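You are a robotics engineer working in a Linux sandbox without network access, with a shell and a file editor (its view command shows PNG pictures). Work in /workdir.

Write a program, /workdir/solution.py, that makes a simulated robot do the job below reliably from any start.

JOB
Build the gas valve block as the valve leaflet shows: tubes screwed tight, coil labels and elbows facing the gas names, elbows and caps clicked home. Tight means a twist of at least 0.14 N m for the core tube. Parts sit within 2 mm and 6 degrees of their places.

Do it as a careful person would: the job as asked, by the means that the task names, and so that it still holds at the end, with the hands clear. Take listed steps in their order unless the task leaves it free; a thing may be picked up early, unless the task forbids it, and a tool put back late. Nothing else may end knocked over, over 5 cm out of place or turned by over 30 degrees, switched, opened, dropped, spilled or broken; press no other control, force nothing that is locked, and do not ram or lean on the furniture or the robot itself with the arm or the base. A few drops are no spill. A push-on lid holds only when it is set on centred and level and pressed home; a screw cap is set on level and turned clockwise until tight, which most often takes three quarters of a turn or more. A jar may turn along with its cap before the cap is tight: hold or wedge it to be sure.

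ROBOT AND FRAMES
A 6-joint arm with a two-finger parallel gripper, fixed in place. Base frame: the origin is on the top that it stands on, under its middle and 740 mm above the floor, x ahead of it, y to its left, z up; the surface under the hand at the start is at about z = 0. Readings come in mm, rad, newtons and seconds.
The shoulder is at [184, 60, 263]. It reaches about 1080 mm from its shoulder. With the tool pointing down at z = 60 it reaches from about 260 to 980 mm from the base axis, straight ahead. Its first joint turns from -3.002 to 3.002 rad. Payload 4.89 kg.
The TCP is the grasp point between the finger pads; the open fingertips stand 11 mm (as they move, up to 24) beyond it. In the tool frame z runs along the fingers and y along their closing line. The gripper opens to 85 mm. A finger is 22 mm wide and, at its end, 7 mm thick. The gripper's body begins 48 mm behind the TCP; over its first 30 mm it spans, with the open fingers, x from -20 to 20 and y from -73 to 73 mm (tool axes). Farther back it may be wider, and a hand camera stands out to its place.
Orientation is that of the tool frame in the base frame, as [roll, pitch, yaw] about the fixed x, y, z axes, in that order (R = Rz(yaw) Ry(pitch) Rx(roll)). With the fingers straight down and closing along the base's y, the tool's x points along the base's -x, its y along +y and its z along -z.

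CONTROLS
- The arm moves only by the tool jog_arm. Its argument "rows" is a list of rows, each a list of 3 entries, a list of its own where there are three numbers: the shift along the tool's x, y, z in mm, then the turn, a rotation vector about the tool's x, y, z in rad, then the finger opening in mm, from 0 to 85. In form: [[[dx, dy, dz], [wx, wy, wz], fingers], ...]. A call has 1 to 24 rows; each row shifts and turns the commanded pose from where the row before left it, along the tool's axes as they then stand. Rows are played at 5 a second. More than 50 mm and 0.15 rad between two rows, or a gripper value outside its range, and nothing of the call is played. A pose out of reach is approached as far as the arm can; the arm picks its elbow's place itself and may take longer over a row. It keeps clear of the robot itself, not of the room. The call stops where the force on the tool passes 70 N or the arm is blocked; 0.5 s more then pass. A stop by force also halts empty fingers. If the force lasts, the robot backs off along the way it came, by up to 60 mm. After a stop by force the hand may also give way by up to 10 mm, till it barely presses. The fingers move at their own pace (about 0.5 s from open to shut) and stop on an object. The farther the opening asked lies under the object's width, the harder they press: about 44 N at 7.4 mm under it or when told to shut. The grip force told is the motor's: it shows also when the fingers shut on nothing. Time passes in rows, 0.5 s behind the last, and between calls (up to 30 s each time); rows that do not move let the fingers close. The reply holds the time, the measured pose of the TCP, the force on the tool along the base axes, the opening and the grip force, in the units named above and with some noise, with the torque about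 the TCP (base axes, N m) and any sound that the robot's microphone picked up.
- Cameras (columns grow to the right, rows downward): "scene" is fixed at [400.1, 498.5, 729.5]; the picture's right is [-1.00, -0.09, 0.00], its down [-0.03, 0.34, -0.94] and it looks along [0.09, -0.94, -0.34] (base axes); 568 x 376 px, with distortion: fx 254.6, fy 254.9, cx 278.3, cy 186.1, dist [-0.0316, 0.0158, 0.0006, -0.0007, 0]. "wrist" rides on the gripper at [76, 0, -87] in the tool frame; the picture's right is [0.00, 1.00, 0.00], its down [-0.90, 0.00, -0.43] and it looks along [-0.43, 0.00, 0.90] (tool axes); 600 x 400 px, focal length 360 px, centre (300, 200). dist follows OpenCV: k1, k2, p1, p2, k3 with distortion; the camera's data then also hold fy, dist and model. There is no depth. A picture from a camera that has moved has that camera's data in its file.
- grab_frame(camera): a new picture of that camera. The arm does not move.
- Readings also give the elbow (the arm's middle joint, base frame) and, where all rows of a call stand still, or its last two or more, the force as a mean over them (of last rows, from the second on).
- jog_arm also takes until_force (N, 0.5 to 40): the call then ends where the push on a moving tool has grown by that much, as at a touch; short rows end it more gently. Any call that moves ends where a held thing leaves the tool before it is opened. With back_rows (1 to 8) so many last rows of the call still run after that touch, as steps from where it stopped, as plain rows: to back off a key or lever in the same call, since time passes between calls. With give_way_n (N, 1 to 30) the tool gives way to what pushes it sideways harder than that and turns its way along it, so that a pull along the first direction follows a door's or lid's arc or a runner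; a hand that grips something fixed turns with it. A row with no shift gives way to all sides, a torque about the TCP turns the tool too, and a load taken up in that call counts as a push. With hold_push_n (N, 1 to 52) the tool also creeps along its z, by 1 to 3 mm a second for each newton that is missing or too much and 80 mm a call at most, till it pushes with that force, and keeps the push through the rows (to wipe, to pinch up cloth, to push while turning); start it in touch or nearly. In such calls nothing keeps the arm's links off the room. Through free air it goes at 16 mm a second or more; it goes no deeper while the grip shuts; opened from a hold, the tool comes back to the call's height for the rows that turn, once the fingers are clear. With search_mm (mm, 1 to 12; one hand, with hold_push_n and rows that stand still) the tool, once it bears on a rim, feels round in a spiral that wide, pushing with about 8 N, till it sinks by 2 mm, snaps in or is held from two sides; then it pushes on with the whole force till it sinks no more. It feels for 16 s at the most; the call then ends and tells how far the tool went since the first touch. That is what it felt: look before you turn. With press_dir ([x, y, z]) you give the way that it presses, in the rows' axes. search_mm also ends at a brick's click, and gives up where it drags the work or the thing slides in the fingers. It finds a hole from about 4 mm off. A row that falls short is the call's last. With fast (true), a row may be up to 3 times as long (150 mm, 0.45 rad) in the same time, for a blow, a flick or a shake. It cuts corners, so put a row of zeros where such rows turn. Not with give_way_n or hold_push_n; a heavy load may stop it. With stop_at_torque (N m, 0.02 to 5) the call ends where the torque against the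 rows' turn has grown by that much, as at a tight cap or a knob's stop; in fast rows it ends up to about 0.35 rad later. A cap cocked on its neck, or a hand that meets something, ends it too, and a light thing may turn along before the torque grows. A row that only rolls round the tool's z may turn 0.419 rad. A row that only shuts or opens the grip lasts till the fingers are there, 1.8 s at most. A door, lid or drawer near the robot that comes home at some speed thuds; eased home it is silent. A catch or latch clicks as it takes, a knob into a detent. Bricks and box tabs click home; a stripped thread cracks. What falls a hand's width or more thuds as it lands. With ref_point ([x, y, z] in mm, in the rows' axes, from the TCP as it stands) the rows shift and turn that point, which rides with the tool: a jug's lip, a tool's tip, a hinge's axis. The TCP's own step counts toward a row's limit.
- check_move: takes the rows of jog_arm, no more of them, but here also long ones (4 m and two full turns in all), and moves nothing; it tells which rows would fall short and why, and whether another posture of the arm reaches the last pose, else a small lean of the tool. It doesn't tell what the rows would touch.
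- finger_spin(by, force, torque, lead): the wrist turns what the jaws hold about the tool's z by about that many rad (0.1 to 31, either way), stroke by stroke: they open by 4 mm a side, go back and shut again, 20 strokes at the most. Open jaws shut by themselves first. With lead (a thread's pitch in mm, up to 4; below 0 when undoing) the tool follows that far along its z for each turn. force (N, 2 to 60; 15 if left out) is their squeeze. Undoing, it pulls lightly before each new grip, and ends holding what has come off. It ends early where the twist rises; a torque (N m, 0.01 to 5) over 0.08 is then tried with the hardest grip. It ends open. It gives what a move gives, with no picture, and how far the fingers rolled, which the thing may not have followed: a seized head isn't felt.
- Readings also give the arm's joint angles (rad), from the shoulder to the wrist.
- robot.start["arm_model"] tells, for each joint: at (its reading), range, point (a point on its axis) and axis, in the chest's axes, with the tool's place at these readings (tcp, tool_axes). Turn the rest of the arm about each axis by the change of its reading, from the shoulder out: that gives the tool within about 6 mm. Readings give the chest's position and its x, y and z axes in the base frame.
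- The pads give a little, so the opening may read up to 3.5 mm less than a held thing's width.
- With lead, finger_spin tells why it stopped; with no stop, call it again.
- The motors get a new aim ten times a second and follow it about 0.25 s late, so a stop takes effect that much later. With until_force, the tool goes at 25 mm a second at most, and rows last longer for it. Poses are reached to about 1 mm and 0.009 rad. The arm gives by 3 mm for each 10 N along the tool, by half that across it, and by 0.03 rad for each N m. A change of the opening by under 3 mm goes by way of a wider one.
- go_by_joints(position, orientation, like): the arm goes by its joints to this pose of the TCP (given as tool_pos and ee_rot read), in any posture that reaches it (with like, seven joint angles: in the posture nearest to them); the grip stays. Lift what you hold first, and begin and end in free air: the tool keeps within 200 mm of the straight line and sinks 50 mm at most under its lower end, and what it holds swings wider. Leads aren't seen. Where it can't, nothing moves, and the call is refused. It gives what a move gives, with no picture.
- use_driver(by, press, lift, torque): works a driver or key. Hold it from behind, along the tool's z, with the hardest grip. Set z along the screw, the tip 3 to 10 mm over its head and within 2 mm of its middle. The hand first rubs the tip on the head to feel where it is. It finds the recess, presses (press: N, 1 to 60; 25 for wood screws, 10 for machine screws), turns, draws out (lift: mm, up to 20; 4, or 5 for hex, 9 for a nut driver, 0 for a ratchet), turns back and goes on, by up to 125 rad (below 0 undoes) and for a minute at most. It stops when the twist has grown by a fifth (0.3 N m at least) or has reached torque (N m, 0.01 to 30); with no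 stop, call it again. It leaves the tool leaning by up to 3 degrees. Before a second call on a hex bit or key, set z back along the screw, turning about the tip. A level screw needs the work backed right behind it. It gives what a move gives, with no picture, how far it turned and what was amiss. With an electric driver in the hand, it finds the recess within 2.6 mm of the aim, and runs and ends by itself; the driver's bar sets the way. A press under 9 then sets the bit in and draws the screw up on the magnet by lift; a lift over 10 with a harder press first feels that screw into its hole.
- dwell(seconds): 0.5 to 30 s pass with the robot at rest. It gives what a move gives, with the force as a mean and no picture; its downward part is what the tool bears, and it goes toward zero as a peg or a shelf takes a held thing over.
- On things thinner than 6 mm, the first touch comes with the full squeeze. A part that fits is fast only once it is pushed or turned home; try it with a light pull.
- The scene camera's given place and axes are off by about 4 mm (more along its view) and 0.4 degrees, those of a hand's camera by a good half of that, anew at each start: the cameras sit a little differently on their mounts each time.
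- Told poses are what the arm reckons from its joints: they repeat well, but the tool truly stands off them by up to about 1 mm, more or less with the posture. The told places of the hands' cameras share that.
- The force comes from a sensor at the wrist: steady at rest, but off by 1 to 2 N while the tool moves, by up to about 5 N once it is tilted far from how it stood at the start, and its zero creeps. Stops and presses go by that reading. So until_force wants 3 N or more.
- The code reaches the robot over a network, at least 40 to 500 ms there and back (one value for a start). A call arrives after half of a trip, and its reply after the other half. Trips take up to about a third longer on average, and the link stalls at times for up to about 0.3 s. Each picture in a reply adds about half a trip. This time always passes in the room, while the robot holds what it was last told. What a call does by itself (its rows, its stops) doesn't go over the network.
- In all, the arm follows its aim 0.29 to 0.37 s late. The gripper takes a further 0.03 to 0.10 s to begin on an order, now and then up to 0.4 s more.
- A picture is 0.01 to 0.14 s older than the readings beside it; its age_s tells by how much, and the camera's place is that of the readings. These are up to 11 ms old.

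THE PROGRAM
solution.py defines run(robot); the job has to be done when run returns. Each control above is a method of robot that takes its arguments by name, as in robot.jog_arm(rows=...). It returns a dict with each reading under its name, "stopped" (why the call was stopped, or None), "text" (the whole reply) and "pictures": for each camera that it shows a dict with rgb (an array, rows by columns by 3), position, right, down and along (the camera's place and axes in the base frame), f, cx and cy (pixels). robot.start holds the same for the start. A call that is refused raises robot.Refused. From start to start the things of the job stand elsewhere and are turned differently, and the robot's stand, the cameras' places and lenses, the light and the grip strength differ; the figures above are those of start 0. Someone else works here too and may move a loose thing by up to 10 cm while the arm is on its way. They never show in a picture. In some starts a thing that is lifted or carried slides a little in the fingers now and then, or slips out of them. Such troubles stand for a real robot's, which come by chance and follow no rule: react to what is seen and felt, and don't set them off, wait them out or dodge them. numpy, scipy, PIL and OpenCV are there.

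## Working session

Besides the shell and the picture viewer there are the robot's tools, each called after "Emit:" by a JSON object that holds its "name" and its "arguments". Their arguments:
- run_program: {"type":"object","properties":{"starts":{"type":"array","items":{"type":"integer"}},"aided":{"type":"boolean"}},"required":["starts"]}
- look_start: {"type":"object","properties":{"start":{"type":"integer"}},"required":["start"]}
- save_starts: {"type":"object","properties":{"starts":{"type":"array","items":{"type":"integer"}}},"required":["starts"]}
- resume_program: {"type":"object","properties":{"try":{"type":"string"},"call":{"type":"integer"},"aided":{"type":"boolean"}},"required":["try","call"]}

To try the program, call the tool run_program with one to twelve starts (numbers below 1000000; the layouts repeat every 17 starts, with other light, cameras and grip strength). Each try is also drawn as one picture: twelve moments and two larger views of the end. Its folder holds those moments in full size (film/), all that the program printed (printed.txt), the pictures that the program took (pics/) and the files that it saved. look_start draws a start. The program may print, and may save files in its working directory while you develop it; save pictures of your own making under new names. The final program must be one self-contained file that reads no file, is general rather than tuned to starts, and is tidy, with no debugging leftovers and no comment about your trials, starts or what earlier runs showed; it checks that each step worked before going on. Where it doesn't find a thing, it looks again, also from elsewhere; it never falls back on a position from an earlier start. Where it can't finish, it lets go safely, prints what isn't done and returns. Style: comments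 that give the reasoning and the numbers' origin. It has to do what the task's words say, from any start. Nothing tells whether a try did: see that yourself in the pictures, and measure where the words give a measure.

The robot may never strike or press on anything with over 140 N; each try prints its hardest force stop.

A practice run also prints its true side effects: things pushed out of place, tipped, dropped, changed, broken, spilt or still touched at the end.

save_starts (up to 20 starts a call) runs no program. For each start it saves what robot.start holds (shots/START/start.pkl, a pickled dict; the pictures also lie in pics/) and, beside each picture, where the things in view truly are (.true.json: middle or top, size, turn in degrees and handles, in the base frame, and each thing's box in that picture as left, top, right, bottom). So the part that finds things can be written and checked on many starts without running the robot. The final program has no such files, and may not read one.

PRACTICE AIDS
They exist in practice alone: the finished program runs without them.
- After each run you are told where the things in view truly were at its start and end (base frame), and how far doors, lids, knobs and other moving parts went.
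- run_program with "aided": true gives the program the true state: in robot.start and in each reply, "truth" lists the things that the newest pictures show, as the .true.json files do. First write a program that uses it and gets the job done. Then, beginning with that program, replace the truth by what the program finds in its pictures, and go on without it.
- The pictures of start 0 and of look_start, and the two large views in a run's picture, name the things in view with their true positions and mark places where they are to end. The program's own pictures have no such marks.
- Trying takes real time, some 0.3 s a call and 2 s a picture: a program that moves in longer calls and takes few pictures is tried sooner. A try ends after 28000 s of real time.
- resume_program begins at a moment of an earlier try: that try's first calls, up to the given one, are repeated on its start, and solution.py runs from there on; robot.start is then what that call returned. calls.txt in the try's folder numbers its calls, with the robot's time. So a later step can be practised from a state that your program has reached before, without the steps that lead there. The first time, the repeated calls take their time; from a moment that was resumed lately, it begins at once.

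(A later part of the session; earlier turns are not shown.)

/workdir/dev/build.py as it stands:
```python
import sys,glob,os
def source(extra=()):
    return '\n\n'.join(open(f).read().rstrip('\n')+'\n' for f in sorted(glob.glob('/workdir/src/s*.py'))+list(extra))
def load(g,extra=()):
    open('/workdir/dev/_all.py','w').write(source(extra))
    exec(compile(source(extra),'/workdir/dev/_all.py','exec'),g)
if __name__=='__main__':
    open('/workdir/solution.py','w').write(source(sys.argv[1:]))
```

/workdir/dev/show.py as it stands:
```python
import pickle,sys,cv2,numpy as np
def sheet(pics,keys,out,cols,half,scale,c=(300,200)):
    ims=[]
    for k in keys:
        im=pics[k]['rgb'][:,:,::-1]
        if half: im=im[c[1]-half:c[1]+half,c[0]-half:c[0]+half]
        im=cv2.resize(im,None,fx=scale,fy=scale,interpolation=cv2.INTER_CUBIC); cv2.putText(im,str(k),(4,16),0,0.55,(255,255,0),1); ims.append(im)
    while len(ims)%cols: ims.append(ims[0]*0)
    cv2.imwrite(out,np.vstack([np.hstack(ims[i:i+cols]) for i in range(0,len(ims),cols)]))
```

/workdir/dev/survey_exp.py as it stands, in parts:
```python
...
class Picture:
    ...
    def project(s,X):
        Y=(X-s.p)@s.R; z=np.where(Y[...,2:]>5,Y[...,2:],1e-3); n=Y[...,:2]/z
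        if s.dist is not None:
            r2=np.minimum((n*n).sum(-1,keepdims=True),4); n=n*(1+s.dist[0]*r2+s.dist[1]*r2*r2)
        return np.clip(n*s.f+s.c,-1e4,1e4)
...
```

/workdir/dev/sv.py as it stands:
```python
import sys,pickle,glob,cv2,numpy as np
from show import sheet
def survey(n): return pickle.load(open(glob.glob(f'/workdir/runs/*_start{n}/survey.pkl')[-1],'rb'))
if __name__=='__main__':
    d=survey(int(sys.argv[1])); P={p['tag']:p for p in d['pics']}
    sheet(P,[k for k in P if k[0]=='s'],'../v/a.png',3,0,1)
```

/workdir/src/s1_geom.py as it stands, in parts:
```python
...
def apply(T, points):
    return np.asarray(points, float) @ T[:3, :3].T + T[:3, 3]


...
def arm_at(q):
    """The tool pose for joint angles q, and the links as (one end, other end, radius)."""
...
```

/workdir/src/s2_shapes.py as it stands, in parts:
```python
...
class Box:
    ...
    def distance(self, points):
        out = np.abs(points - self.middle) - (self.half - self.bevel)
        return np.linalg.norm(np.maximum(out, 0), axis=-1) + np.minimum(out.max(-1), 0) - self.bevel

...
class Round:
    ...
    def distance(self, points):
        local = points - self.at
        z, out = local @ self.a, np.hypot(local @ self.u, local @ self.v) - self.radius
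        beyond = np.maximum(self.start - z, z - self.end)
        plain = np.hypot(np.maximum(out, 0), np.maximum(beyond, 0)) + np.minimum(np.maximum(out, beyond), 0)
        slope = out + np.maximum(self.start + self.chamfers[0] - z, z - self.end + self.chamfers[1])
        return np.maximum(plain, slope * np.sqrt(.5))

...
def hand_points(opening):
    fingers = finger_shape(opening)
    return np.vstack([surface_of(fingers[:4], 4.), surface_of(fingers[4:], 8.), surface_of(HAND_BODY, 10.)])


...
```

Emit:
{"name": "run_program", "arguments": {"starts": [102,101,106], "aided": true}}

```text
start 102: the program ran to its end; ended at 59 s after 110 calls; force stops 0; side effects: none; picture: runs/011_start102/film.png
truly, at the start (base frame, mm): valve plunger middle [592.0, -388.0, 20.0], turned -146.0 degrees; valve coil middle [207.0, -434.0, 17.0], turned -89.0 degrees; valve plunger middle [899.0, -345.0, 20.0], turned -48.0 degrees; valve coil middle [289.0, -306.0, 22.0], turned 153.0 degrees; valve plunger middle [763.0, -166.0, 20.0], turned -92.0 degrees; valve coil middle [236.0, -128.0, 17.0], turned 112.0 degrees; core tube middle [837.0, -384.0, 30.0], turned -62.0 degrees; coil cap middle [606.0, -161.0, 6.0], turned 40.0 degrees; green hose elbow middle [673.0, -436.0, 8.0], turned -26.0 degrees; core tube middle [715.0, -135.0, 12.0], turned -167.0 degrees; coil cap middle [396.0, -197.0, 6.0], turned 71.0 degrees; red hose elbow middle [861.0, -173.0, 9.0], turned 96.0 degrees; core tube middle [760.0, -443.0, 30.0], turned 77.0 degrees; coil cap middle [328.0, -251.0, 11.0], turned -81.0 degrees; blue hose elbow middle [673.0, -70.0, 8.0], turned 157.0 degrees; gas manifold middle [500.0, -290.0, 22.0], turned -180.0 degrees
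truly, at the end (base frame, mm): valve plunger middle [592.0, -388.0, 20.0], turned -146.0 degrees; valve coil middle [207.0, -434.0, 17.0], turned -89.0 degrees; valve plunger middle [899.0, -345.0, 20.0], turned -48.0 degrees; valve coil middle [289.0, -306.0, 22.0], turned 153.0 degrees; valve plunger middle [763.0, -166.0, 20.0], turned -92.0 degrees; valve coil middle [236.0, -128.0, 17.0], turned 112.0 degrees; core tube middle [837.0, -384.0, 30.0], turned -62.0 degrees; coil cap middle [606.0, -161.0, 6.0], turned 40.0 degrees; green hose elbow middle [673.0, -436.0, 8.0], turned -26.0 degrees; core tube middle [715.0, -135.0, 12.0], turned -167.0 degrees; coil cap middle [396.0, -197.0, 6.0], turned 71.0 degrees; red hose elbow middle [861.0, -173.0, 9.0], turned 96.0 degrees; core tube middle [760.0, -443.0, 30.0], turned 77.0 degrees; coil cap middle [328.0, -251.0, 11.0], turned -81.0 degrees; blue hose elbow middle [673.0, -70.0, 8.0], turned 157.0 degrees; gas manifold middle [500.0, -290.0, 22.0], turned -180.0 degrees

start 101: the program ran to its end; ended at 34 s after 110 calls; force stops 0; side effects: none; picture: runs/011_start101/film.png
truly, at the start (base frame, mm): valve plunger middle [433.0, -498.0, 20.0], turned 6.0 degrees; valve coil middle [368.0, -520.0, 17.0], turned -116.0 degrees; valve plunger middle [342.0, -562.0, 20.0], turned 23.0 degrees; valve coil middle [105.0, -318.0, 20.0], turned -180.0 degrees; valve plunger middle [98.0, -603.0, 20.0], turned -146.0 degrees; valve coil middle [-8.0, -501.0, 17.0], turned 66.0 degrees; core tube middle [429.0, -888.0, 30.0], turned 47.0 degrees; coil cap middle [186.0, -315.0, 6.0], turned 1.0 degrees; green hose elbow middle [541.0, -689.0, 16.0], turned -50.0 degrees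; core tube middle [235.0, -741.0, 30.0], turned -28.0 degrees; coil cap middle [-131.0, -380.0, 6.0], turned 82.0 degrees; red hose elbow middle [226.0, -897.0, 8.0], turned -45.0 degrees; core tube middle [205.0, -674.0, 30.0], turned -78.0 degrees; coil cap middle [16.0, -303.0, 11.0], turned -124.0 degrees; blue hose elbow middle [509.0, -816.0, 9.0], turned -158.0 degrees; valve leaflet middle [14.0, -728.0, 133.0], turned 135.0 degrees
truly, at the end (base frame, mm): valve plunger middle [433.0, -498.0, 20.0], turned 6.0 degrees; valve coil middle [368.0, -520.0, 17.0], turned -116.0 degrees; valve plunger middle [342.0, -562.0, 20.0], turned 23.0 degrees; valve coil middle [105.0, -318.0, 20.0], turned -180.0 degrees; valve plunger middle [98.0, -603.0, 20.0], turned -146.0 degrees; valve coil middle [-8.0, -501.0, 17.0], turned 66.0 degrees; core tube middle [429.0, -888.0, 30.0], turned 47.0 degrees; coil cap middle [186.0, -315.0, 6.0], turned 1.0 degrees; green hose elbow middle [541.0, -689.0, 16.0], turned -50.0 degrees; core tube middle [235.0, -741.0, 30.0], turned -28.0 degrees; coil cap middle [-131.0, -380.0, 6.0], turned 82.0 degrees; red hose elbow middle [226.0, -897.0, 8.0], turned -45.0 degrees; core tube middle [205.0, -674.0, 30.0], turned -78.0 degrees; coil cap middle [16.0, -303.0, 11.0], turned -124.0 degrees; blue hose elbow middle [509.0, -816.0, 9.0], turned -158.0 degrees; valve leaflet middle [14.0, -728.0, 133.0], turned 135.0 degrees

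start 106: the program ran to its end; ended at 16 s after 110 calls; force stops 0; side effects: none; picture: runs/011_start106/film.png
truly, at the start (base frame, mm): valve plunger middle [415.0, 588.0, 20.0], turned -66.0 degrees; valve coil middle [228.0, 353.0, 22.0], turned 22.0 degrees; valve plunger middle [150.0, 866.0, 20.0], turned -147.0 degrees; valve coil middle [173.0, 596.0, 17.0], turned -36.0 degrees; valve plunger middle [405.0, 534.0, 20.0], turned -110.0 degrees; valve coil middle [451.0, 276.0, 17.0], turned -159.0 degrees; core tube middle [255.0, 899.0, 30.0], turned -93.0 degrees; coil cap middle [336.0, 164.0, 6.0], turned -12.0 degrees; green hose elbow middle [391.0, 681.0, 8.0], turned 148.0 degrees; core tube middle [158.0, 716.0, 30.0], turned -97.0 degrees; coil cap middle [238.0, 189.0, 6.0], turned 112.0 degrees; red hose elbow middle [160.0, 936.0, 8.0], turned 70.0 degrees; core tube middle [414.0, 886.0, 30.0], turned -123.0 degrees; coil cap middle [394.0, 465.0, 6.0], turned 49.0 degrees; gas manifold middle [290.0, 550.0, 22.0], turned -90.0 degrees; coil rack middle [290.0, 315.0, 8.0], turned -90.0 degrees
truly, at the end (base frame, mm): valve plunger middle [415.0, 588.0, 20.0], turned -66.0 degrees; valve coil middle [228.0, 353.0, 22.0], turned 22.0 degrees; valve plunger middle [150.0, 866.0, 20.0], turned -147.0 degrees; valve coil middle [173.0, 596.0, 17.0], turned -36.0 degrees; valve plunger middle [405.0, 534.0, 20.0], turned -110.0 degrees; valve coil middle [451.0, 276.0, 17.0], turned -159.0 degrees; core tube middle [255.0, 899.0, 30.0], turned -93.0 degrees; coil cap middle [336.0, 164.0, 6.0], turned -12.0 degrees; green hose elbow middle [391.0, 681.0, 8.0], turned 148.0 degrees; core tube middle [158.0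, 716.0, 30.0], turned -97.0 degrees; coil cap middle [238.0, 189.0, 6.0], turned 112.0 degrees; red hose elbow middle [160.0, 936.0, 8.0], turned 70.0 degrees; core tube middle [414.0, 886.0, 30.0], turned -123.0 degrees; coil cap middle [394.0, 465.0, 6.0], turned 49.0 degrees; gas manifold middle [290.0, 550.0, 22.0], turned -90.0 degrees; coil rack middle [290.0, 315.0, 8.0], turned -90.0 degrees
```

```bash
cd /workdir/dev && cat > selfan.py <<'EOF'
import build,pickle,glob,re,collections
build.load(globals())
D=[]
for f in glob.glob('../runs/011*/self.pkl'):
    for qs,t in pickle.load(open(f,'rb')):
        m=re.search(r'would fall short: row ([\d, ]+) \(row \d+: ([^;]*);',t)
        k=int(m.group(1).split(',')[0])-1 if m else len(qs)
        D.append((qs,k,m.group(2) if m else ''))
print(collections.Counter(d[2] for d in D))
def seg(P,a,b):
    t=np.clip((P-a)@(b-a)/((b-a)@(b-a)),0,1); return np.linalg.norm(P-a-t[:,None]*(b-a),axis=1)
def feats(q):
    T,L=arm_at(q); H=apply(T,hand_points(85)); W=[np.linspace(a,b,8) for a,b,r in L]
    wr=np.vstack(W[2:]); col=(np.array([60,0,0.]),np.array([60,0,300.])); mast=(np.array([-90,-160,0.]),np.array([-90,-160,900.]))
    return [seg(H,*L[0][:2]).min(),seg(H,*L[1][:2]).min(),seg(H,*col).min(),seg(H,*mast).min(),seg(wr,*L[0][:2]).min(),seg(wr,*col).min(),seg(wr,*mast).min(),seg(np.vstack(W[:2]),*mast).min(),seg(np.vstack(W[3:]),*L[1][:2]).min(),min(H[:,2].min(),wr[:,2].min()-50)]
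ok=np.array([feats(q) for qs,k,_ in D for q in qs[:k]])
np.set_printoptions(linewidth=200,suppress=True)
print('H-up H-fore H-col H-mast W-up W-col W-mast A-mast W-fore z'); print(np.round(np.sort(ok,0)[[0,2,5,20]]))
for qs,k,w in D:
    if k<len(qs): print(np.round(feats(qs[k])).astype(int),np.round(qs[k],1),np.round(arm_at(qs[k])[0][:3,3]),w[14:30])
EOF
python selfan.py | head -120; python - <<'EOF'
import build
build.load(globals(),['survey_exp.py'])
from sv import survey
P={p['tag']:Picture(p) for p in survey(102)['pics']}
def ray(k,u,v): p=P[k]; return p.p,p.R@np.r_[(np.array([u,v])-p.c)/p.f,1]
def at(k,u,v,z): o,d=ray(k,u,v); return np.round(o+d*(z-o[2])/d[2])
for z in (0,20,30,40,50,60): print(z,at('s450_-160',413,326,z),at('s270_-160',197,317,z),at('s450_-160',86,298,z),at('s450_-160',120,243,z),at('s270_-160',208,303,0))
EOF
```

```text
Counter({'': 255, "the arm would meet the robot's body": 75})
H-up H-fore H-col H-mast W-up W-col W-mast A-mast W-fore z
[[ 87.  45. 111.  65. 117. 142.  81.  23. 118. -15.]
 [ 87.  51. 117.  82. 125. 148.  87.  34. 122. -10.]
 [ 96.  69. 121. 115. 127. 154.  94.  41. 134.  -7.]
 [117.  83. 144. 165. 136. 167. 106.  46. 134.  -1.]]
[405 157 461 269 359 512 218  48 134 336] [-2.1  0.1  1.7  1.8  1.6 -0.1] [ -95. -525.  347.] meet the robot's
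[413 157 478 288 361 526 238  55 134 337] [-2.1  0.2  1.6  1.8  1.6 -0. ] [ -92. -544.  348.] meet the robot's
[342 140 361 226 294 358 121  92 134 281] [-1.9 -0.1  2.2  2.3  1.8  0.4] [  -6. -455.  300.] meet the robot's
[413 157 478 283 361 526 236  49 134 337] [-2.1  0.2  1.6  1.8  1.6 -0. ] [-107. -539.  348.] meet the robot's
[420 157 495 310 362 541 259  63 134 337] [-2.   0.2  1.6  1.8  1.6  0. ] [ -78. -565.  348.] meet the robot's
[413 157 478 281 361 526 235  46 134 337] [-2.1  0.2  1.6  1.8  1.6 -0. ] [-115. -537.  348.] meet the robot's
[405 157 461 280 359 512 224  62 134 336] [-2.   0.1  1.7  1.8  1.6 -0.1] [ -59. -534.  347.] meet the robot's
[405 157 461 272 359 512 220  52 134 336] [-2.1  0.1  1.7  1.8  1.6 -0.1] [ -85. -528.  347.] meet the robot's
[420 157 495 293 362 541 251  44 134 337] [-2.1  0.2  1.6  1.8  1.6  0. ] [-137. -547.  348.] meet the robot's
[405 157 461 257 359 512 214  32 134 336] [-2.2  0.1  1.7  1.8  1.6 -0.1] [-133. -512.  347.] meet the robot's
[420 157 495 288 362 541 249  38 134 337] [-2.2  0.2  1.6  1.8  1.6  0. ] [-158. -539.  348.] meet the robot's
[387 135 395 255 285 355 173  91 134  74] [-1.9  0.4  2.2  2.8  1.6 -0.7] [  21. -506.   91.] meet the robot's
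[131 127 133 212 176 202 250  70 134  91] [ 2.  -0.1  2.6  2.   1.9  0.8] [-63. 133. 128.] meet the robot's
[178 144 143 164 158 201  90 109 134  -1] [-1.8  0.3  2.6  2.3  1.5 -0.9] [ 171. -177.   34.] meet the robot's
[405 157 461 258 359 512 214  33 134 336] [-2.2  0.1  1.7  1.8  1.6 -0.1] [-131. -513.  347.] meet the robot's
[ 83 145 129 152 180 184 135 150 134 188] [-1.8 -0.7  2.6  1.7  1.5 -1.4] [ 167. -179.  206.] meet the robot's
[275 139 298 449 305 369 398  54 134 331] [ 1.3 -0.4  2.1  1.7  1.6 -1.2] [ 16. 353. 343.] meet the robot's
[326 161 338 228 211 255  92  95 134 116] [-1.9  0.1  2.5  2.9  1.5 -2.4] [  77. -437.  140.] meet the robot's
[413 157 478 281 361 526 234  45 134 337] [-2.1  0.2  1.6  1.8  1.6 -0. ] [-116. -536.  348.] meet the robot's
[420 157 495 284 362 541 248  34 134 337] [-2.2  0.2  1.6  1.8  1.6  0. ] [-175. -532.  348.] meet the robot's
[420 157 495 310 362 541 259  63 134 337] [-2.   0.2  1.6  1.8  1.6  0. ] [ -77. -565.  348.] meet the robot's
[420 157 495 283 362 541 248  32 134 337] [-2.2  0.2  1.6  1.8  1.6  0. ] [-181. -529.  348.] meet the robot's
[413 157 478 293 361 526 240  62 134 337] [-2.1  0.2  1.6  1.8  1.6 -0. ] [ -75. -548.  348.] meet the robot's
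[420 157 495 284 362 541 248  33 134 337] [-2.2  0.2  1.6  1.8  1.6  0. ] [-178. -531.  348.] meet the robot's
[413 157 478 268 361 526 230  26 134 337] [-2.2  0.2  1.6  1.8  1.6 -0. ] [-165. -518.  348.] meet the robot's
[405 157 461 272 359 512 220  52 134 336] [-2.1  0.1  1.7  1.8  1.6 -0.1] [ -85. -528.  347.] meet the robot's
[413 157 478 281 361 526 235  46 134 337] [-2.1  0.2  1.6  1.8  1.6 -0. ] [-115. -537.  348.] meet the robot's
[420 157 495 296 362 541 252  48 134 337] [-2.1  0.2  1.6  1.8  1.6  0. ] [-126. -551.  348.] meet the robot's
[420 157 495 277 362 541 247  27 134 337] [-2.3  0.2  1.6  1.8  1.6  0. ] [-206. -517.  348.] meet the robot's
[339 163 363 231 338 440 124  81 134 353] [-1.9 -0.2  1.9  1.8  1.5 -0. ] [  50. -440.  368.] meet the robot's
[420 157 495 271 362 541 247  26 134 337] [-2.3  0.2  1.6  1.8  1.6  0. ] [-241. -498.  348.] meet the robot's
[241 170 270 479 297 352 436  69 134 310] [ 0.6 -0.4  2.2  1.7  1.4 -1.9] [200. 311. 326.] meet the robot's
[412 157 479 269 361 524 231  20 134 331] [-2.3  0.2  1.7  1.8  1.6  0.1] [-186. -510.  342.] meet the robot's
[412 157 479 286 361 524 235  43 134 331] [-2.1  0.2  1.7  1.8  1.6  0.1] [-125. -535.  342.] meet the robot's
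[201 141 193 402 250 285 421  96 134 197] [ 1.  -0.3  2.4  1.7  1.8 -2.3] [128. 244. 226.] meet the robot's
[420 157 495 267 362 541 248  30 134 337] [-2.4  0.2  1.6  1.8  1.6  0. ] [-264. -483.  348.] meet the robot's
[420 157 495 268 362 541 248  29 134 337] [-2.4  0.2  1.6  1.8  1.6  0. ] [-260. -486.  348.] meet the robot's
[412 157 479 287 361 524 235  45 134 331] [-2.1  0.2  1.7  1.8  1.6  0.1] [-119. -537.  342.] meet the robot's
[342 112 354 336 245 266 237 252 134   7] [-1.2  0.8  2.4  3.9  2.  -2.3] [ 232. -435.   29.] meet the robot's
[193 130 207 395 195 224 367 107 134 174] [ 1.1 -0.3  2.5  2.3  1.9  0.3] [125. 288. 200.] meet the robot's
[412 157 479 308 361 524 246  71 134 331] [-2.   0.2  1.7  1.8  1.6  0.1] [ -54. -554.  342.] meet the robot's
[412 157 479 286 361 524 235  44 134 331] [-2.1  0.2  1.7  1.8  1.6  0.1] [-122. -536.  342.] meet the robot's
[412 157 479 305 361 524 244  67 134 331] [-2.   0.2  1.7  1.8  1.6  0.1] [ -64. -552.  342.] meet the robot's
[412 157 479 293 361 524 238  53 134 331] [-2.1  0.2  1.7  1.8  1.6  0.1] [-100. -543.  342.] meet the robot's
[ 72 170 167 222 229 252 139 155 134 261] [-1.7 -0.8  2.4  1.3  1.4  1.7] [ 216. -131.  289.] meet the robot's
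[254 140 269 481 217 249 411  83 134 208] [ 0.8 -0.3  2.5  2.2  1.7  2.5] [228. 286. 229.] meet the robot's
[ 50 166 140  82 216 248 183  82 134 205] [ 2.3 -0.5  2.4  1.3  1.5  1.4] [-122.  -41.  246.] meet the robot's
[ 83 134 114 300 237 245 240 160 134 292] [ 0.  -1.   2.4  1.4  1.6 -0.9] [180. 126. 306.] meet the robot's
[412 157 479 298 361 524 240  59 134 331] [-2.1  0.2  1.7  1.8  1.6  0.1] [ -85. -547.  342.] meet the robot's
[412 157 479 292 361 524 237  52 134 331] [-2.1  0.2  1.7  1.8  1.6  0.1] [-103. -542.  342.] meet the robot's
[420 157 495 290 362 541 250  41 134 337] [-2.2  0.2  1.6  1.8  1.6  0. ] [-150. -543.  348.] meet the robot's
[313 115 303 498 247 289 413 100 134 294] [ 1.1 -0.3  2.4  2.4  2.1 -1.7] [237. 342. 321.] meet the robot's
[282 155 290 491 311 378 445  63 134 348] [ 0.7 -0.4  2.1  1.7  1.6  1.6] [223. 313. 359.] meet the robot's
[412 157 479 264 361 524 231  14 134 331] [-2.3  0.2  1.7  1.8  1.6  0.1] [-210. -498.  342.] meet the robot's
[440 157 498 320 359 513 248  65 134 301] [-2.   0.2  1.7  1.9  1.6 -1.8] [ -70. -556.  313.] meet the robot's
[440 157 498 324 359 513 250  69 134 301] [-2.   0.2  1.7  1.9  1.6 -1.8] [ -58. -559.  313.] meet the robot's
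[211 169 237 452 265 301 389  58 134 283] [ 0.5 -0.5  2.3  1.7  1.4  0.6] [194. 281. 300.] meet the robot's
[440 157 498 316 359 513 245  60 134 301] [-2.1  0.2  1.7  1.9  1.6 -1.8] [ -86. -552.  313.] meet the robot's
[186 120 157 248 121 158 207  96 134  26] [ 2.1  0.1  2.7  2.6  2.  -2.8] [-70. 141.  60.] meet the robot's
[255 150 270 431 266 310 366  36 134 283] [ 1.3 -0.4  2.3  2.   1.6  1.7] [ 21. 342. 299.] meet the robot's
[442 147 498 331 360 517 253  70 134 306] [-2.   0.2  1.7  1.9  1.6 -1.5] [ -56. -561.  318.] meet the robot's
[442 147 498 332 360 517 253  71 134 306] [-2.   0.2  1.7  1.9  1.6 -1.5] [ -54. -561.  318.] meet the robot's
[440 157 498 319 359 513 247  64 134 301] [-2.   0.2  1.7  1.9  1.6 -1.8] [ -74. -555.  313.] meet the robot's
[440 157 498 325 359 513 251  70 134 301] [-2.   0.2  1.7  1.9  1.6 -1.8] [ -56. -559.  313.] meet the robot's
[440 157 498 318 359 513 247  63 134 301] [-2.1  0.2  1.7  1.9  1.6 -1.8] [ -79. -554.  313.] meet the robot's
[440 157 498 318 359 513 246  62 134 301] [-2.1  0.2  1.7  1.9  1.6 -1.8] [ -80. -553.  313.] meet the robot's
[ 73 138 105 176 224 233 205 217 134 292] [-1.7 -1.1  2.5  1.4  1.6 -1.3] [ 176. -132.  307.] meet the robot's
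[440 157 498 312 359 513 243  56 134 301] [-2.1  0.2  1.7  1.9  1.6 -1.8] [-100. -548.  313.] meet the robot's
[440 157 498 314 359 513 244  58 134 301] [-2.1  0.2  1.7  1.9  1.6 -1.8] [ -92. -550.  313.] meet the robot's
[440 157 498 321 359 513 249  67 134 301] [-2.   0.2  1.7  1.9  1.6 -1.8] [ -67. -557.  313.] meet the robot's
[325 133 329 182 312 387 112  86 134 296] [-1.9 -0.2  2.1  1.9  1.6 -0.9] [  40. -406.  308.] meet the robot's
[440 157 498 325 359 513 251  71 134 301] [-2.   0.2  1.7  1.9  1.6 -1.8] [ -54. -559.  313.] meet the robot's
[440 157 498 321 359 513 248  66 134 301] [-2.   0.2  1.7  1.9  1.6 -1.8] [ -69. -556.  313.] meet the robot's
[295 157 305 462 320 394 416  81 134 363] [ 1.2 -0.4  2.1  1.7  1.6  0.7] [ 68. 361. 374.] meet the robot's
[440 157 498 319 359 513 247  63 134 301] [-2.   0.2  1.7  1.9  1.6 -1.8] [ -76. -554.  313.] meet the robot's
0 [ 162. -249.    0.] [ 125. -248.    0.] [-208. -244.    0.] [-162. -178.    0.] [ 136. -234.    0.]
20 [ 160. -242.   20.] [ 131. -242.   20.] [-189. -238.   20.] [-146. -175.   20.] [ 136. -234.    0.]
30 [ 159. -239.   30.] [ 134. -238.   30.] [-180. -235.   30.] [-138. -174.   30.] [ 136. -234.    0.]
40 [ 158. -235.   40.] [ 136. -235.   40.] [-171. -231.   40.] [-130. -172.   40.] [ 136. -234.    0.]
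50 [ 157. -232.   50.] [ 139. -232.   50.] [-162. -228.   50.] [-122. -171.   50.] [ 136. -234.    0.]
60 [ 156. -229.   60.] [ 142. -229.   60.] [-152. -225.   60.] [-114. -170.   60.] [ 136. -234.    0.]
```

```bash
cd /workdir/dev && cat > selfan.py <<'EOF'
import build,pickle,glob,re,collections
build.load(globals(),['survey_exp.py'])
np.set_printoptions(linewidth=200,suppress=True)
for f in glob.glob('../runs/011*/self.pkl'):
    ok=[];bad=[]
    for qs,t in pickle.load(open(f,'rb')):
        m=re.search(r'would fall short: row ([\d, ]+) \(row \d+: ([^;]*);',t)
        k=int(m.group(1).split(',')[0])-1 if m else len(qs)
        ok+=list(qs[:k]); bad+=list(qs[k:k+1])
    def pts(q):
        T,L=arm_at(q); return np.vstack([np.c_[np.linspace(a,b,12),np.full(12,r)] for a,b,r in L]+[np.c_[apply(T,hand_points(85))[::20],np.zeros(len(hand_points(85)[::20]))]])
    O=np.array([pts(q) for q in ok]); Bd=np.array([pts(q) for q in bad]); res=[]
    for mx in range(-200,-60,10):
        for my in range(-220,-100,10):
            g=lambda A:(np.hypot(A[...,0]-mx,A[...,1]-my)-A[...,3]).min(1)
            o=g(O).min(); res.append(((g(Bd)<o).sum(),mx,my,round(o)))
    print(f,len(bad),sorted(res)[::-1][:6])
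from sv import survey
P={p['tag']:Picture(p) for p in survey(102)['pics']}
for k in ('s450_-160','s270_-160'): print(P[k].p,P[k].R[:,2],P[k].project(np.array([[136,-235,40],[236,-128,34.],[-122,-171,50]])))
ims=[]
for n in (0,3,5,6,9,16,17,20,23):
    d=pickle.load(open(f'/workdir/shots/{n}/start.pkl','rb')); p=Picture(d['pictures']['scene']); im=p.rgb[...,::-1].copy()
    def line(a,b):
        for u in p.project(np.linspace(a,b,60)): cv2.circle(im,(int(u[0]),int(u[1])),1,(0,255,0),-1)
    line((-122,-171,40),(-122,-171,900)); C=[(136,-235,40),(136,95,40),(-165,95,40),(-165,-235,40)]
    for i in range(4): line(C[i],C[i-1])
    ims.append(im)
cv2.imwrite('../v/a.png',np.vstack([np.hstack(ims[i:i+3]) for i in (0,3,6)]))
EOF
python selfan.py
```

```text
../runs/011_start102/self.pkl 28 [(np.int64(23), -80, -170, 5), (np.int64(23), -90, -170, 10), (np.int64(23), -100, -170, 16), (np.int64(23), -110, -170, 23), (np.int64(23), -110, -180, 30), (np.int64(22), -70, -160, -9)]
../runs/011_start106/self.pkl 26 [(np.int64(15), -150, -220, 42), (np.int64(15), -160, -220, 52), (np.int64(15), -170, -220, 61), (np.int64(15), -180, -220, 71), (np.int64(14), -110, -220, 3), (np.int64(14), -120, -220, 12)]
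../runs/011_start101/self.pkl 21 [(np.int64(15), -70, -190, -16), (np.int64(15), -70, -220, -30), (np.int64(15), -80, -210, -16), (np.int64(15), -80, -220, -20), (np.int64(15), -90, -210, -7), (np.int64(15), -90, -220, -10)]
[ 127.3 -127.1  362.4] [-0.2104 -0.0005 -0.9776] [[386.87641031 323.6890455 ]
 [511.45304378 201.11391674]
 [120.11255353 242.91882672]]
[ 230.2 -126.9  370.5] [ 0.0008 -0.0013 -1.    ] [[196.48623842 316.86748976]
 [305.42328403 200.21083735]
 [-97.12240017 248.57677711]]
```

View /workdir/v/a.png

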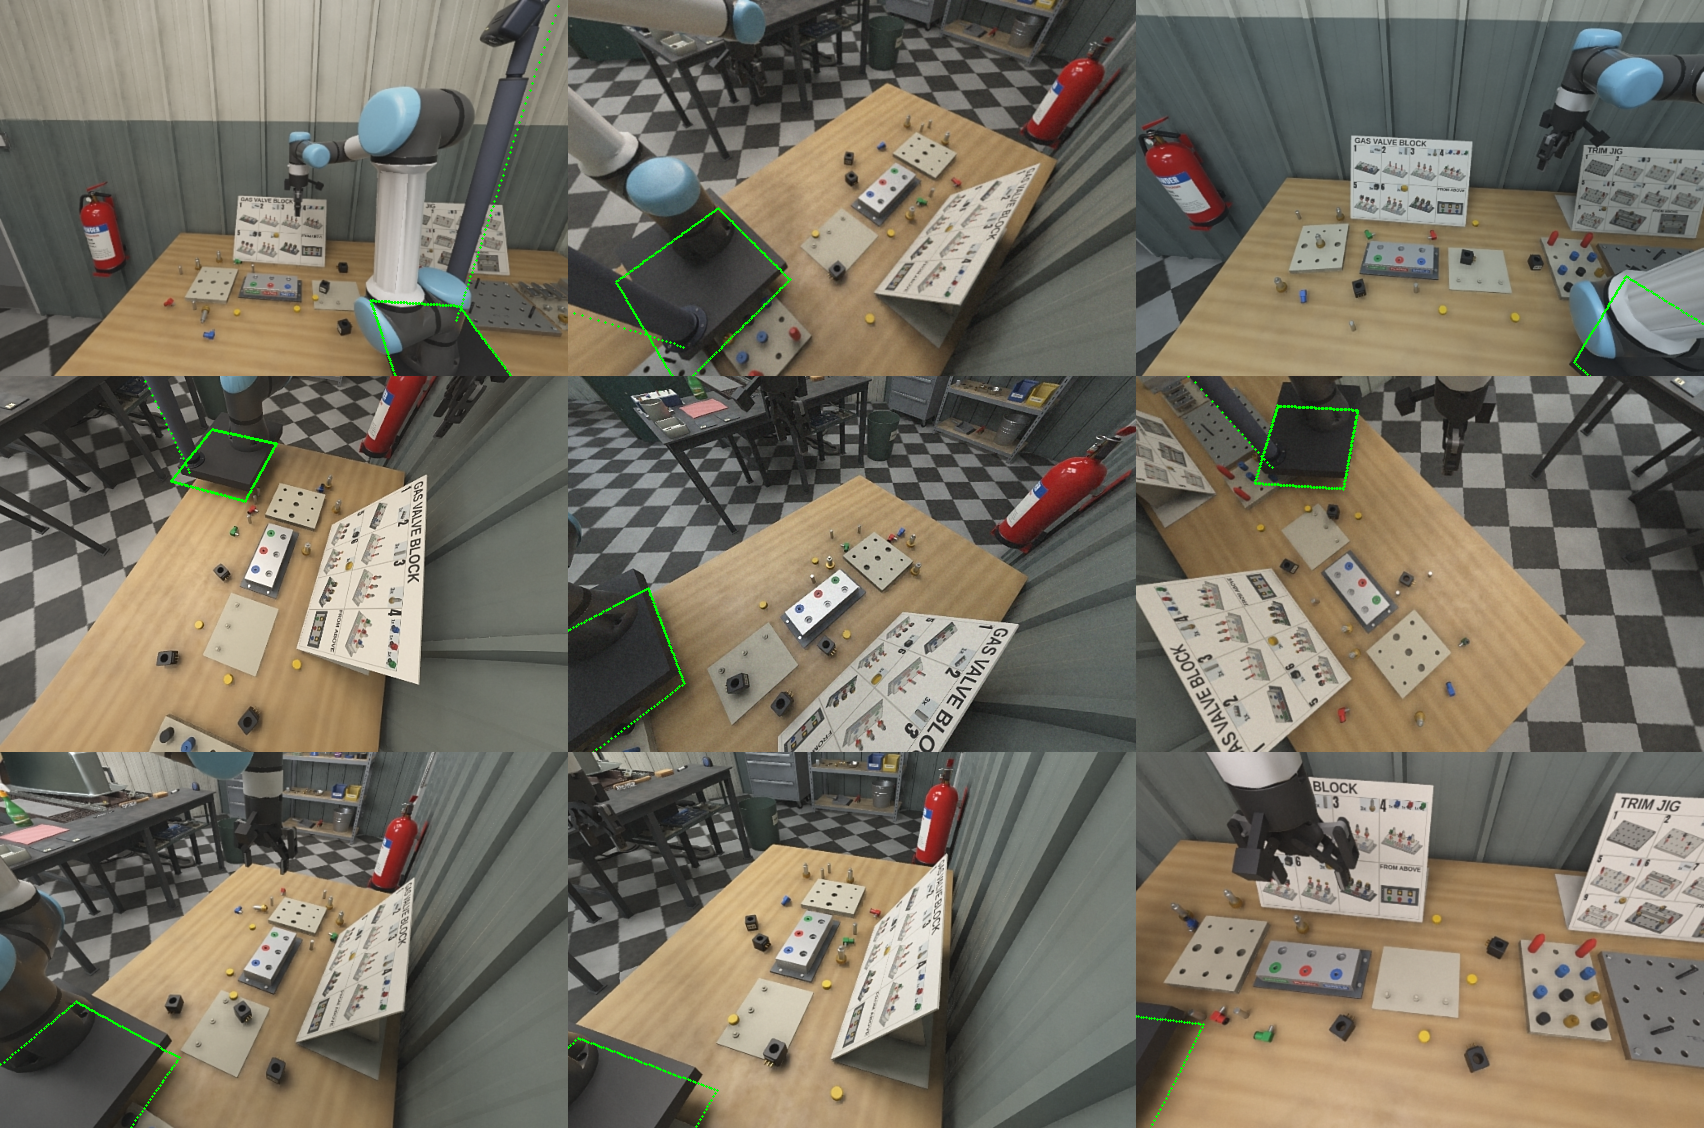

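```bash
cd /workdir/dev && cat > selfan.py <<'EOF'
import build,pickle,glob,re,collections
build.load(globals(),['survey_exp.py'])
np.set_printoptions(linewidth=200,suppress=True)
def seg(P,a,b):
    t=np.clip((P-a)@(b-a)/((b-a)@(b-a)),0,1); return np.linalg.norm(P-a-t[:,None]*(b-a),axis=1)
plate=Box((-125,-218,0),(152,92,97))
def feats(q):
    T,L=arm_at(q); H=apply(T,hand_points(85)); W=[np.linspace(a,b,16) for a,b,r in L]
    wr=np.vstack(W[2:]); col=(np.array([60,0,0.]),np.array([60,0,300.])); mast=(np.array([-85,-165,0.]),np.array([-85,-165,1000.]))
    return [seg(H,*L[0][:2]).min(),seg(H,*L[1][:2]).min(),seg(H,*col).min(),seg(H,*mast).min(),seg(wr,*L[0][:2]).min(),seg(wr,*col).min(),seg(wr,*mast).min(),seg(W[0],*mast).min(),seg(W[1],*mast).min(),plate.distance(H).min(),plate.distance(wr).min()]
print('H-up H-fore H-col H-mast W-up W-col W-mast U-mast F-mast H-pl W-pl')
for f in glob.glob('../runs/011*/self.pkl'):
    ok=[];bad=[]
    for qs,t in pickle.load(open(f,'rb')):
        m=re.search(r'would fall short: row ([\d, ]+) \(row \d+: ([^;]*);',t)
        k=int(m.group(1).split(',')[0])-1 if m else len(qs)
        ok+=list(qs[:k]); bad+=list(qs[k:k+1])
    O=np.array([feats(q) for q in ok]); print(f); print(np.round(np.sort(O,0)[[0,3]]).astype(int))
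    for q in bad:
        F=np.array(feats(q))
        if F[7]>45: print('   bad',np.round(F).astype(int),np.round(q,1),np.round(arm_at(q)[1][0][1]))
EOF
python selfan.py
```

```text
H-up H-fore H-col H-mast W-up W-col W-mast U-mast F-mast H-pl W-pl
../runs/011_start102/self.pkl
[[ 87  45 115 145 128 163  87  73  68  -9  95]
 [108  56 126 148 136 172  90  87  76  36 134]]
   bad [405 157 461 263 359 512 216 243  42 364 506] [-2.1  0.1  1.7  1.8  1.6 -0.1] [ 153. -114.  685.]
   bad [413 157 478 282 361 526 235 235  46 378 518] [-2.1  0.2  1.6  1.8  1.6 -0. ] [ 147. -127.  683.]
   bad [342 140 361 220 294 358 115 302  86 275 407] [-1.9 -0.1  2.2  2.3  1.8  0.4] [207.   5. 685.]
   bad [413 157 478 278 361 526 233 231  40 375 515] [-2.1  0.2  1.6  1.8  1.6 -0. ] [ 144. -129.  683.]
   bad [420 157 495 305 362 541 256 231  54 396 530] [-2.   0.2  1.6  1.8  1.6  0. ] [ 145. -138.  680.]
   bad [413 157 478 276 361 526 232 229  36 373 514] [-2.1  0.2  1.6  1.8  1.6 -0. ] [ 142. -130.  683.]
   bad [405 157 461 274 359 512 221 252  56 372 511] [-2.   0.1  1.7  1.8  1.6 -0.1] [ 160. -107.  685.]
   bad [405 157 461 266 359 512 217 246  46 366 507] [-2.1  0.1  1.7  1.8  1.6 -0.1] [ 155. -112.  685.]
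   bad [420 157 495 289 362 541 249 215  32 382 521] [-2.1  0.2  1.6  1.8  1.6  0. ] [ 129. -146.  680.]
   bad [405 157 461 252 359 512 212 234  26 355 498] [-2.2  0.1  1.7  1.8  1.6 -0.1] [ 144. -120.  685.]
   bad [420 157 495 284 362 541 248 209  24 378 517] [-2.2  0.2  1.6  1.8  1.6  0. ] [ 124. -149.  680.]
   bad [387 135 395 249 285 355 168 226  84 187 248] [-1.9  0.4  2.2  2.8  1.6 -0.7] [ 139. -198.  656.]
   bad [131 127 133 218 176 202 256  70 204  36 178] [ 2.  -0.1  2.6  2.   1.9  0.8] [ -40. -111.  684.]
   bad [178 144 143 159 158 201  83 254 103 -24  75] [-1.8  0.3  2.6  2.3  1.5 -0.9] [ 168. -142.  673.]
   bad [405 157 461 253 359 512 212 234  27 355 499] [-2.2  0.1  1.7  1.8  1.6 -0.1] [ 145. -120.  685.]
   bad [ 83 145 129 147 180 184 134 311 148  91 260] [-1.8 -0.7  2.6  1.7  1.5 -1.4] [255. 248. 579.]
   bad [275 139 298 453 305 369 402  61 107 318 477] [ 1.3 -0.4  2.1  1.7  1.6 -1.2] [-113. -111.  660.]
   bad [326 161 338 221 211 255  85 270  89 149 243] [-1.9  0.1  2.5  2.9  1.5 -2.4] [176. -93. 685.]
   bad [413 157 478 276 361 526 232 229  36 373 514] [-2.1  0.2  1.6  1.8  1.6 -0. ] [ 141. -130.  683.]
   bad [420 157 495 280 362 541 247 204  18 375 514] [-2.2  0.2  1.6  1.8  1.6  0. ] [ 119. -151.  680.]
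   bad [420 157 495 305 362 541 256 231  54 396 530] [-2.   0.2  1.6  1.8  1.6  0. ] [ 145. -138.  680.]
   bad [420 157 495 279 362 541 247 203  15 374 513] [-2.2  0.2  1.6  1.8  1.6  0. ] [ 117. -151.  680.]
   bad [413 157 478 288 361 526 237 240  53 383 521] [-2.1  0.2  1.6  1.8  1.6 -0. ] [ 151. -124.  683.]
   bad [420 157 495 279 362 541 247 204  17 374 513] [-2.2  0.2  1.6  1.8  1.6  0. ] [ 118. -151.  680.]
   bad [413 157 478 264 361 526 229 216  16 363 504] [-2.2  0.2  1.6  1.8  1.6 -0. ] [ 129. -137.  683.]
   bad [405 157 461 266 359 512 217 246  47 366 507] [-2.1  0.1  1.7  1.8  1.6 -0.1] [ 155. -112.  685.]
   bad [413 157 478 276 361 526 232 229  36 373 514] [-2.1  0.2  1.6  1.8  1.6 -0. ] [ 142. -130.  683.]
   bad [420 157 495 292 362 541 250 218  36 384 523] [-2.1  0.2  1.6  1.8  1.6  0. ] [ 132. -145.  680.]
../runs/011_start106/self.pkl
[[ 87  81 111 121 124 148 101  37  71  -8  77]
 [ 98  87 137 209 127 162 118  37  74  20 110]]
   bad [420 157 495 274 362 541 247 195   8 370 509] [-2.3  0.2  1.6  1.8  1.6  0. ] [ 110. -154.  680.]
   bad [339 163 363 224 338 440 119 296  74 321 476] [-1.9 -0.2  1.9  1.8  1.5 -0. ] [215.  17. 682.]
   bad [420 157 495 268 362 541 247 184  14 367 505] [-2.3  0.2  1.6  1.8  1.6  0. ] [  99. -157.  680.]
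   bad [241 170 270 480 297 352 436 197  73 280 438] [ 0.6 -0.4  2.2  1.7  1.4 -1.9] [-152.   20.  656.]
   bad [412 157 479 265 361 524 230 208   7 352 497] [-2.3  0.2  1.7  1.8  1.6  0.1] [ 122. -142.  682.]
   bad [412 157 479 281 361 524 233 225  33 363 508] [-2.1  0.2  1.7  1.8  1.6  0.1] [ 138. -134.  682.]
   bad [201 141 193 404 250 285 424 147  95 171 341] [ 1.  -0.3  2.4  1.7  1.8 -2.3] [-126.  -23.  669.]
   bad [420 157 495 265 362 541 245 177  24 366 502] [-2.4  0.2  1.6  1.8  1.6  0. ] [  92. -159.  680.]
   bad [420 157 495 266 362 541 245 178  22 366 503] [-2.4  0.2  1.6  1.8  1.6  0. ] [  93. -158.  680.]
   bad [412 157 479 282 361 524 233 227  35 365 509] [-2.1  0.2  1.7  1.8  1.6  0.1] [ 139. -133.  682.]
   bad [342 112 354 329 245 266 230 328 246 118  66] [-1.2  0.8  2.4  3.9  2.  -2.3] [ 292. -258.  544.]
   bad [193 130 207 398 195 224 371 113 106 187 326] [ 1.1 -0.3  2.5  2.3  1.9  0.3] [-118.  -57.  669.]
   bad [412 157 479 302 361 524 242 244  62 381 520] [-2.   0.2  1.7  1.8  1.6  0.1] [ 155. -122.  682.]
   bad [412 157 479 281 361 524 233 226  34 364 509] [-2.1  0.2  1.7  1.8  1.6  0.1] [ 139. -133.  682.]
   bad [412 157 479 299 361 524 240 241  58 378 519] [-2.   0.2  1.7  1.8  1.6  0.1] [ 153. -124.  682.]
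   bad [412 157 479 288 361 524 235 232  43 370 513] [-2.1  0.2  1.7  1.8  1.6  0.1] [ 144. -130.  682.]
   bad [ 72 170 167 217 229 252 138 317 153 169 336] [-1.7 -0.8  2.4  1.3  1.4  1.7] [239. 279. 562.]
   bad [254 140 269 482 217 249 413 179  85 223 349] [ 0.8 -0.3  2.5  2.2  1.7  2.5] [-134.    7.  665.]
   bad [ 50 166 140  87 216 248 189  81 219 109 270] [ 2.3 -0.5  2.4  1.3  1.5  1.4] [  91. -234.  643.]
   bad [ 83 134 114 300 237 245 239 301 163 204 365] [ 0.  -1.   2.4  1.4  1.6 -0.9] [-288.  133.  510.]
   bad [412 157 479 292 361 524 237 236  49 373 516] [-2.1  0.2  1.7  1.8  1.6  0.1] [ 148. -128.  682.]
   bad [412 157 479 287 361 524 235 231  42 369 513] [-2.1  0.2  1.7  1.8  1.6  0.1] [ 143. -130.  682.]
   bad [420 157 495 286 362 541 248 212  27 379 518] [-2.2  0.2  1.6  1.8  1.6  0. ] [ 126. -148.  680.]
   bad [313 115 303 499 247 289 417 128  99 290 401] [ 1.1 -0.3  2.4  2.4  2.1 -1.7] [-123.  -42.  669.]
   bad [282 155 290 493 311 378 447 176  65 312 476] [ 0.7 -0.4  2.1  1.7  1.6  1.6] [-151.   -1.  657.]
   bad [412 157 479 260 361 524 230 201   4 349 493] [-2.3  0.2  1.7  1.8  1.6  0.1] [ 115. -145.  682.]
../runs/011_start101/self.pkl
[[ 87  75 117  58 117 142  74  30  62  20 116]
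 [110  79 132  88 131 154  87  49  65  25 131]]
   bad [440 157 498 315 359 513 245 233  56 352 493] [-2.   0.2  1.7  1.9  1.6 -1.8] [ 146. -136.  680.]
   bad [440 157 498 318 359 513 247 236  60 354 494] [-2.   0.2  1.7  1.9  1.6 -1.8] [ 149. -135.  680.]
   bad [211 169 237 453 265 301 388 203  65 237 399] [ 0.5 -0.5  2.3  1.7  1.4  0.6] [-188.   10.  635.]
   bad [440 157 498 311 359 513 242 228  50 349 491] [-2.1  0.2  1.7  1.9  1.6 -1.8] [ 142. -139.  680.]
   bad [186 120 157 254 121 158 213  99 247  20 113] [ 2.1  0.1  2.7  2.6  2.  -2.8] [-91. -15. 683.]
   bad [442 147 498 325 360 517 249 236  61 361 500] [-2.   0.2  1.7  1.9  1.6 -1.5] [ 149. -134.  680.]
   bad [442 147 498 326 360 517 249 237  62 361 500] [-2.   0.2  1.7  1.9  1.6 -1.5] [ 150. -134.  680.]
   bad [440 157 498 314 359 513 244 232  54 351 492] [-2.   0.2  1.7  1.9  1.6 -1.8] [ 145. -137.  680.]
   bad [440 157 498 319 359 513 247 236  61 355 494] [-2.   0.2  1.7  1.9  1.6 -1.8] [ 149. -134.  680.]
   bad [440 157 498 313 359 513 243 230  52 351 492] [-2.1  0.2  1.7  1.9  1.6 -1.8] [ 144. -138.  680.]
   bad [440 157 498 312 359 513 243 230  52 350 492] [-2.1  0.2  1.7  1.9  1.6 -1.8] [ 143. -138.  680.]
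   bad [ 73 138 105 173 224 233 206 320 217 198 362] [-1.7 -1.1  2.5  1.4  1.6 -1.3] [237. 362. 455.]
   bad [440 157 498 307 359 513 241 225  45 346 490] [-2.1  0.2  1.7  1.9  1.6 -1.8] [ 138. -141.  680.]
   bad [440 157 498 309 359 513 242 227  47 348 491] [-2.1  0.2  1.7  1.9  1.6 -1.8] [ 140. -140.  680.]
   bad [440 157 498 316 359 513 245 233  57 353 493] [-2.   0.2  1.7  1.9  1.6 -1.8] [ 147. -136.  680.]
   bad [325 133 329 175 312 387 106 298  79 250 411] [-1.9 -0.2  2.1  1.9  1.6 -0.9] [216.  23. 681.]
   bad [440 157 498 320 359 513 247 237  62 355 494] [-2.   0.2  1.7  1.9  1.6 -1.8] [ 150. -134.  680.]
   bad [440 157 498 316 359 513 245 233  56 352 493] [-2.   0.2  1.7  1.9  1.6 -1.8] [ 146. -136.  680.]
   bad [295 157 305 466 320 394 419  88  88 345 506] [ 1.2 -0.4  2.1  1.7  1.6  0.7] [-127.  -88.  659.]
   bad [440 157 498 313 359 513 244 231  53 351 492] [-2.   0.2  1.7  1.9  1.6 -1.8] [ 144. -137.  680.]
```

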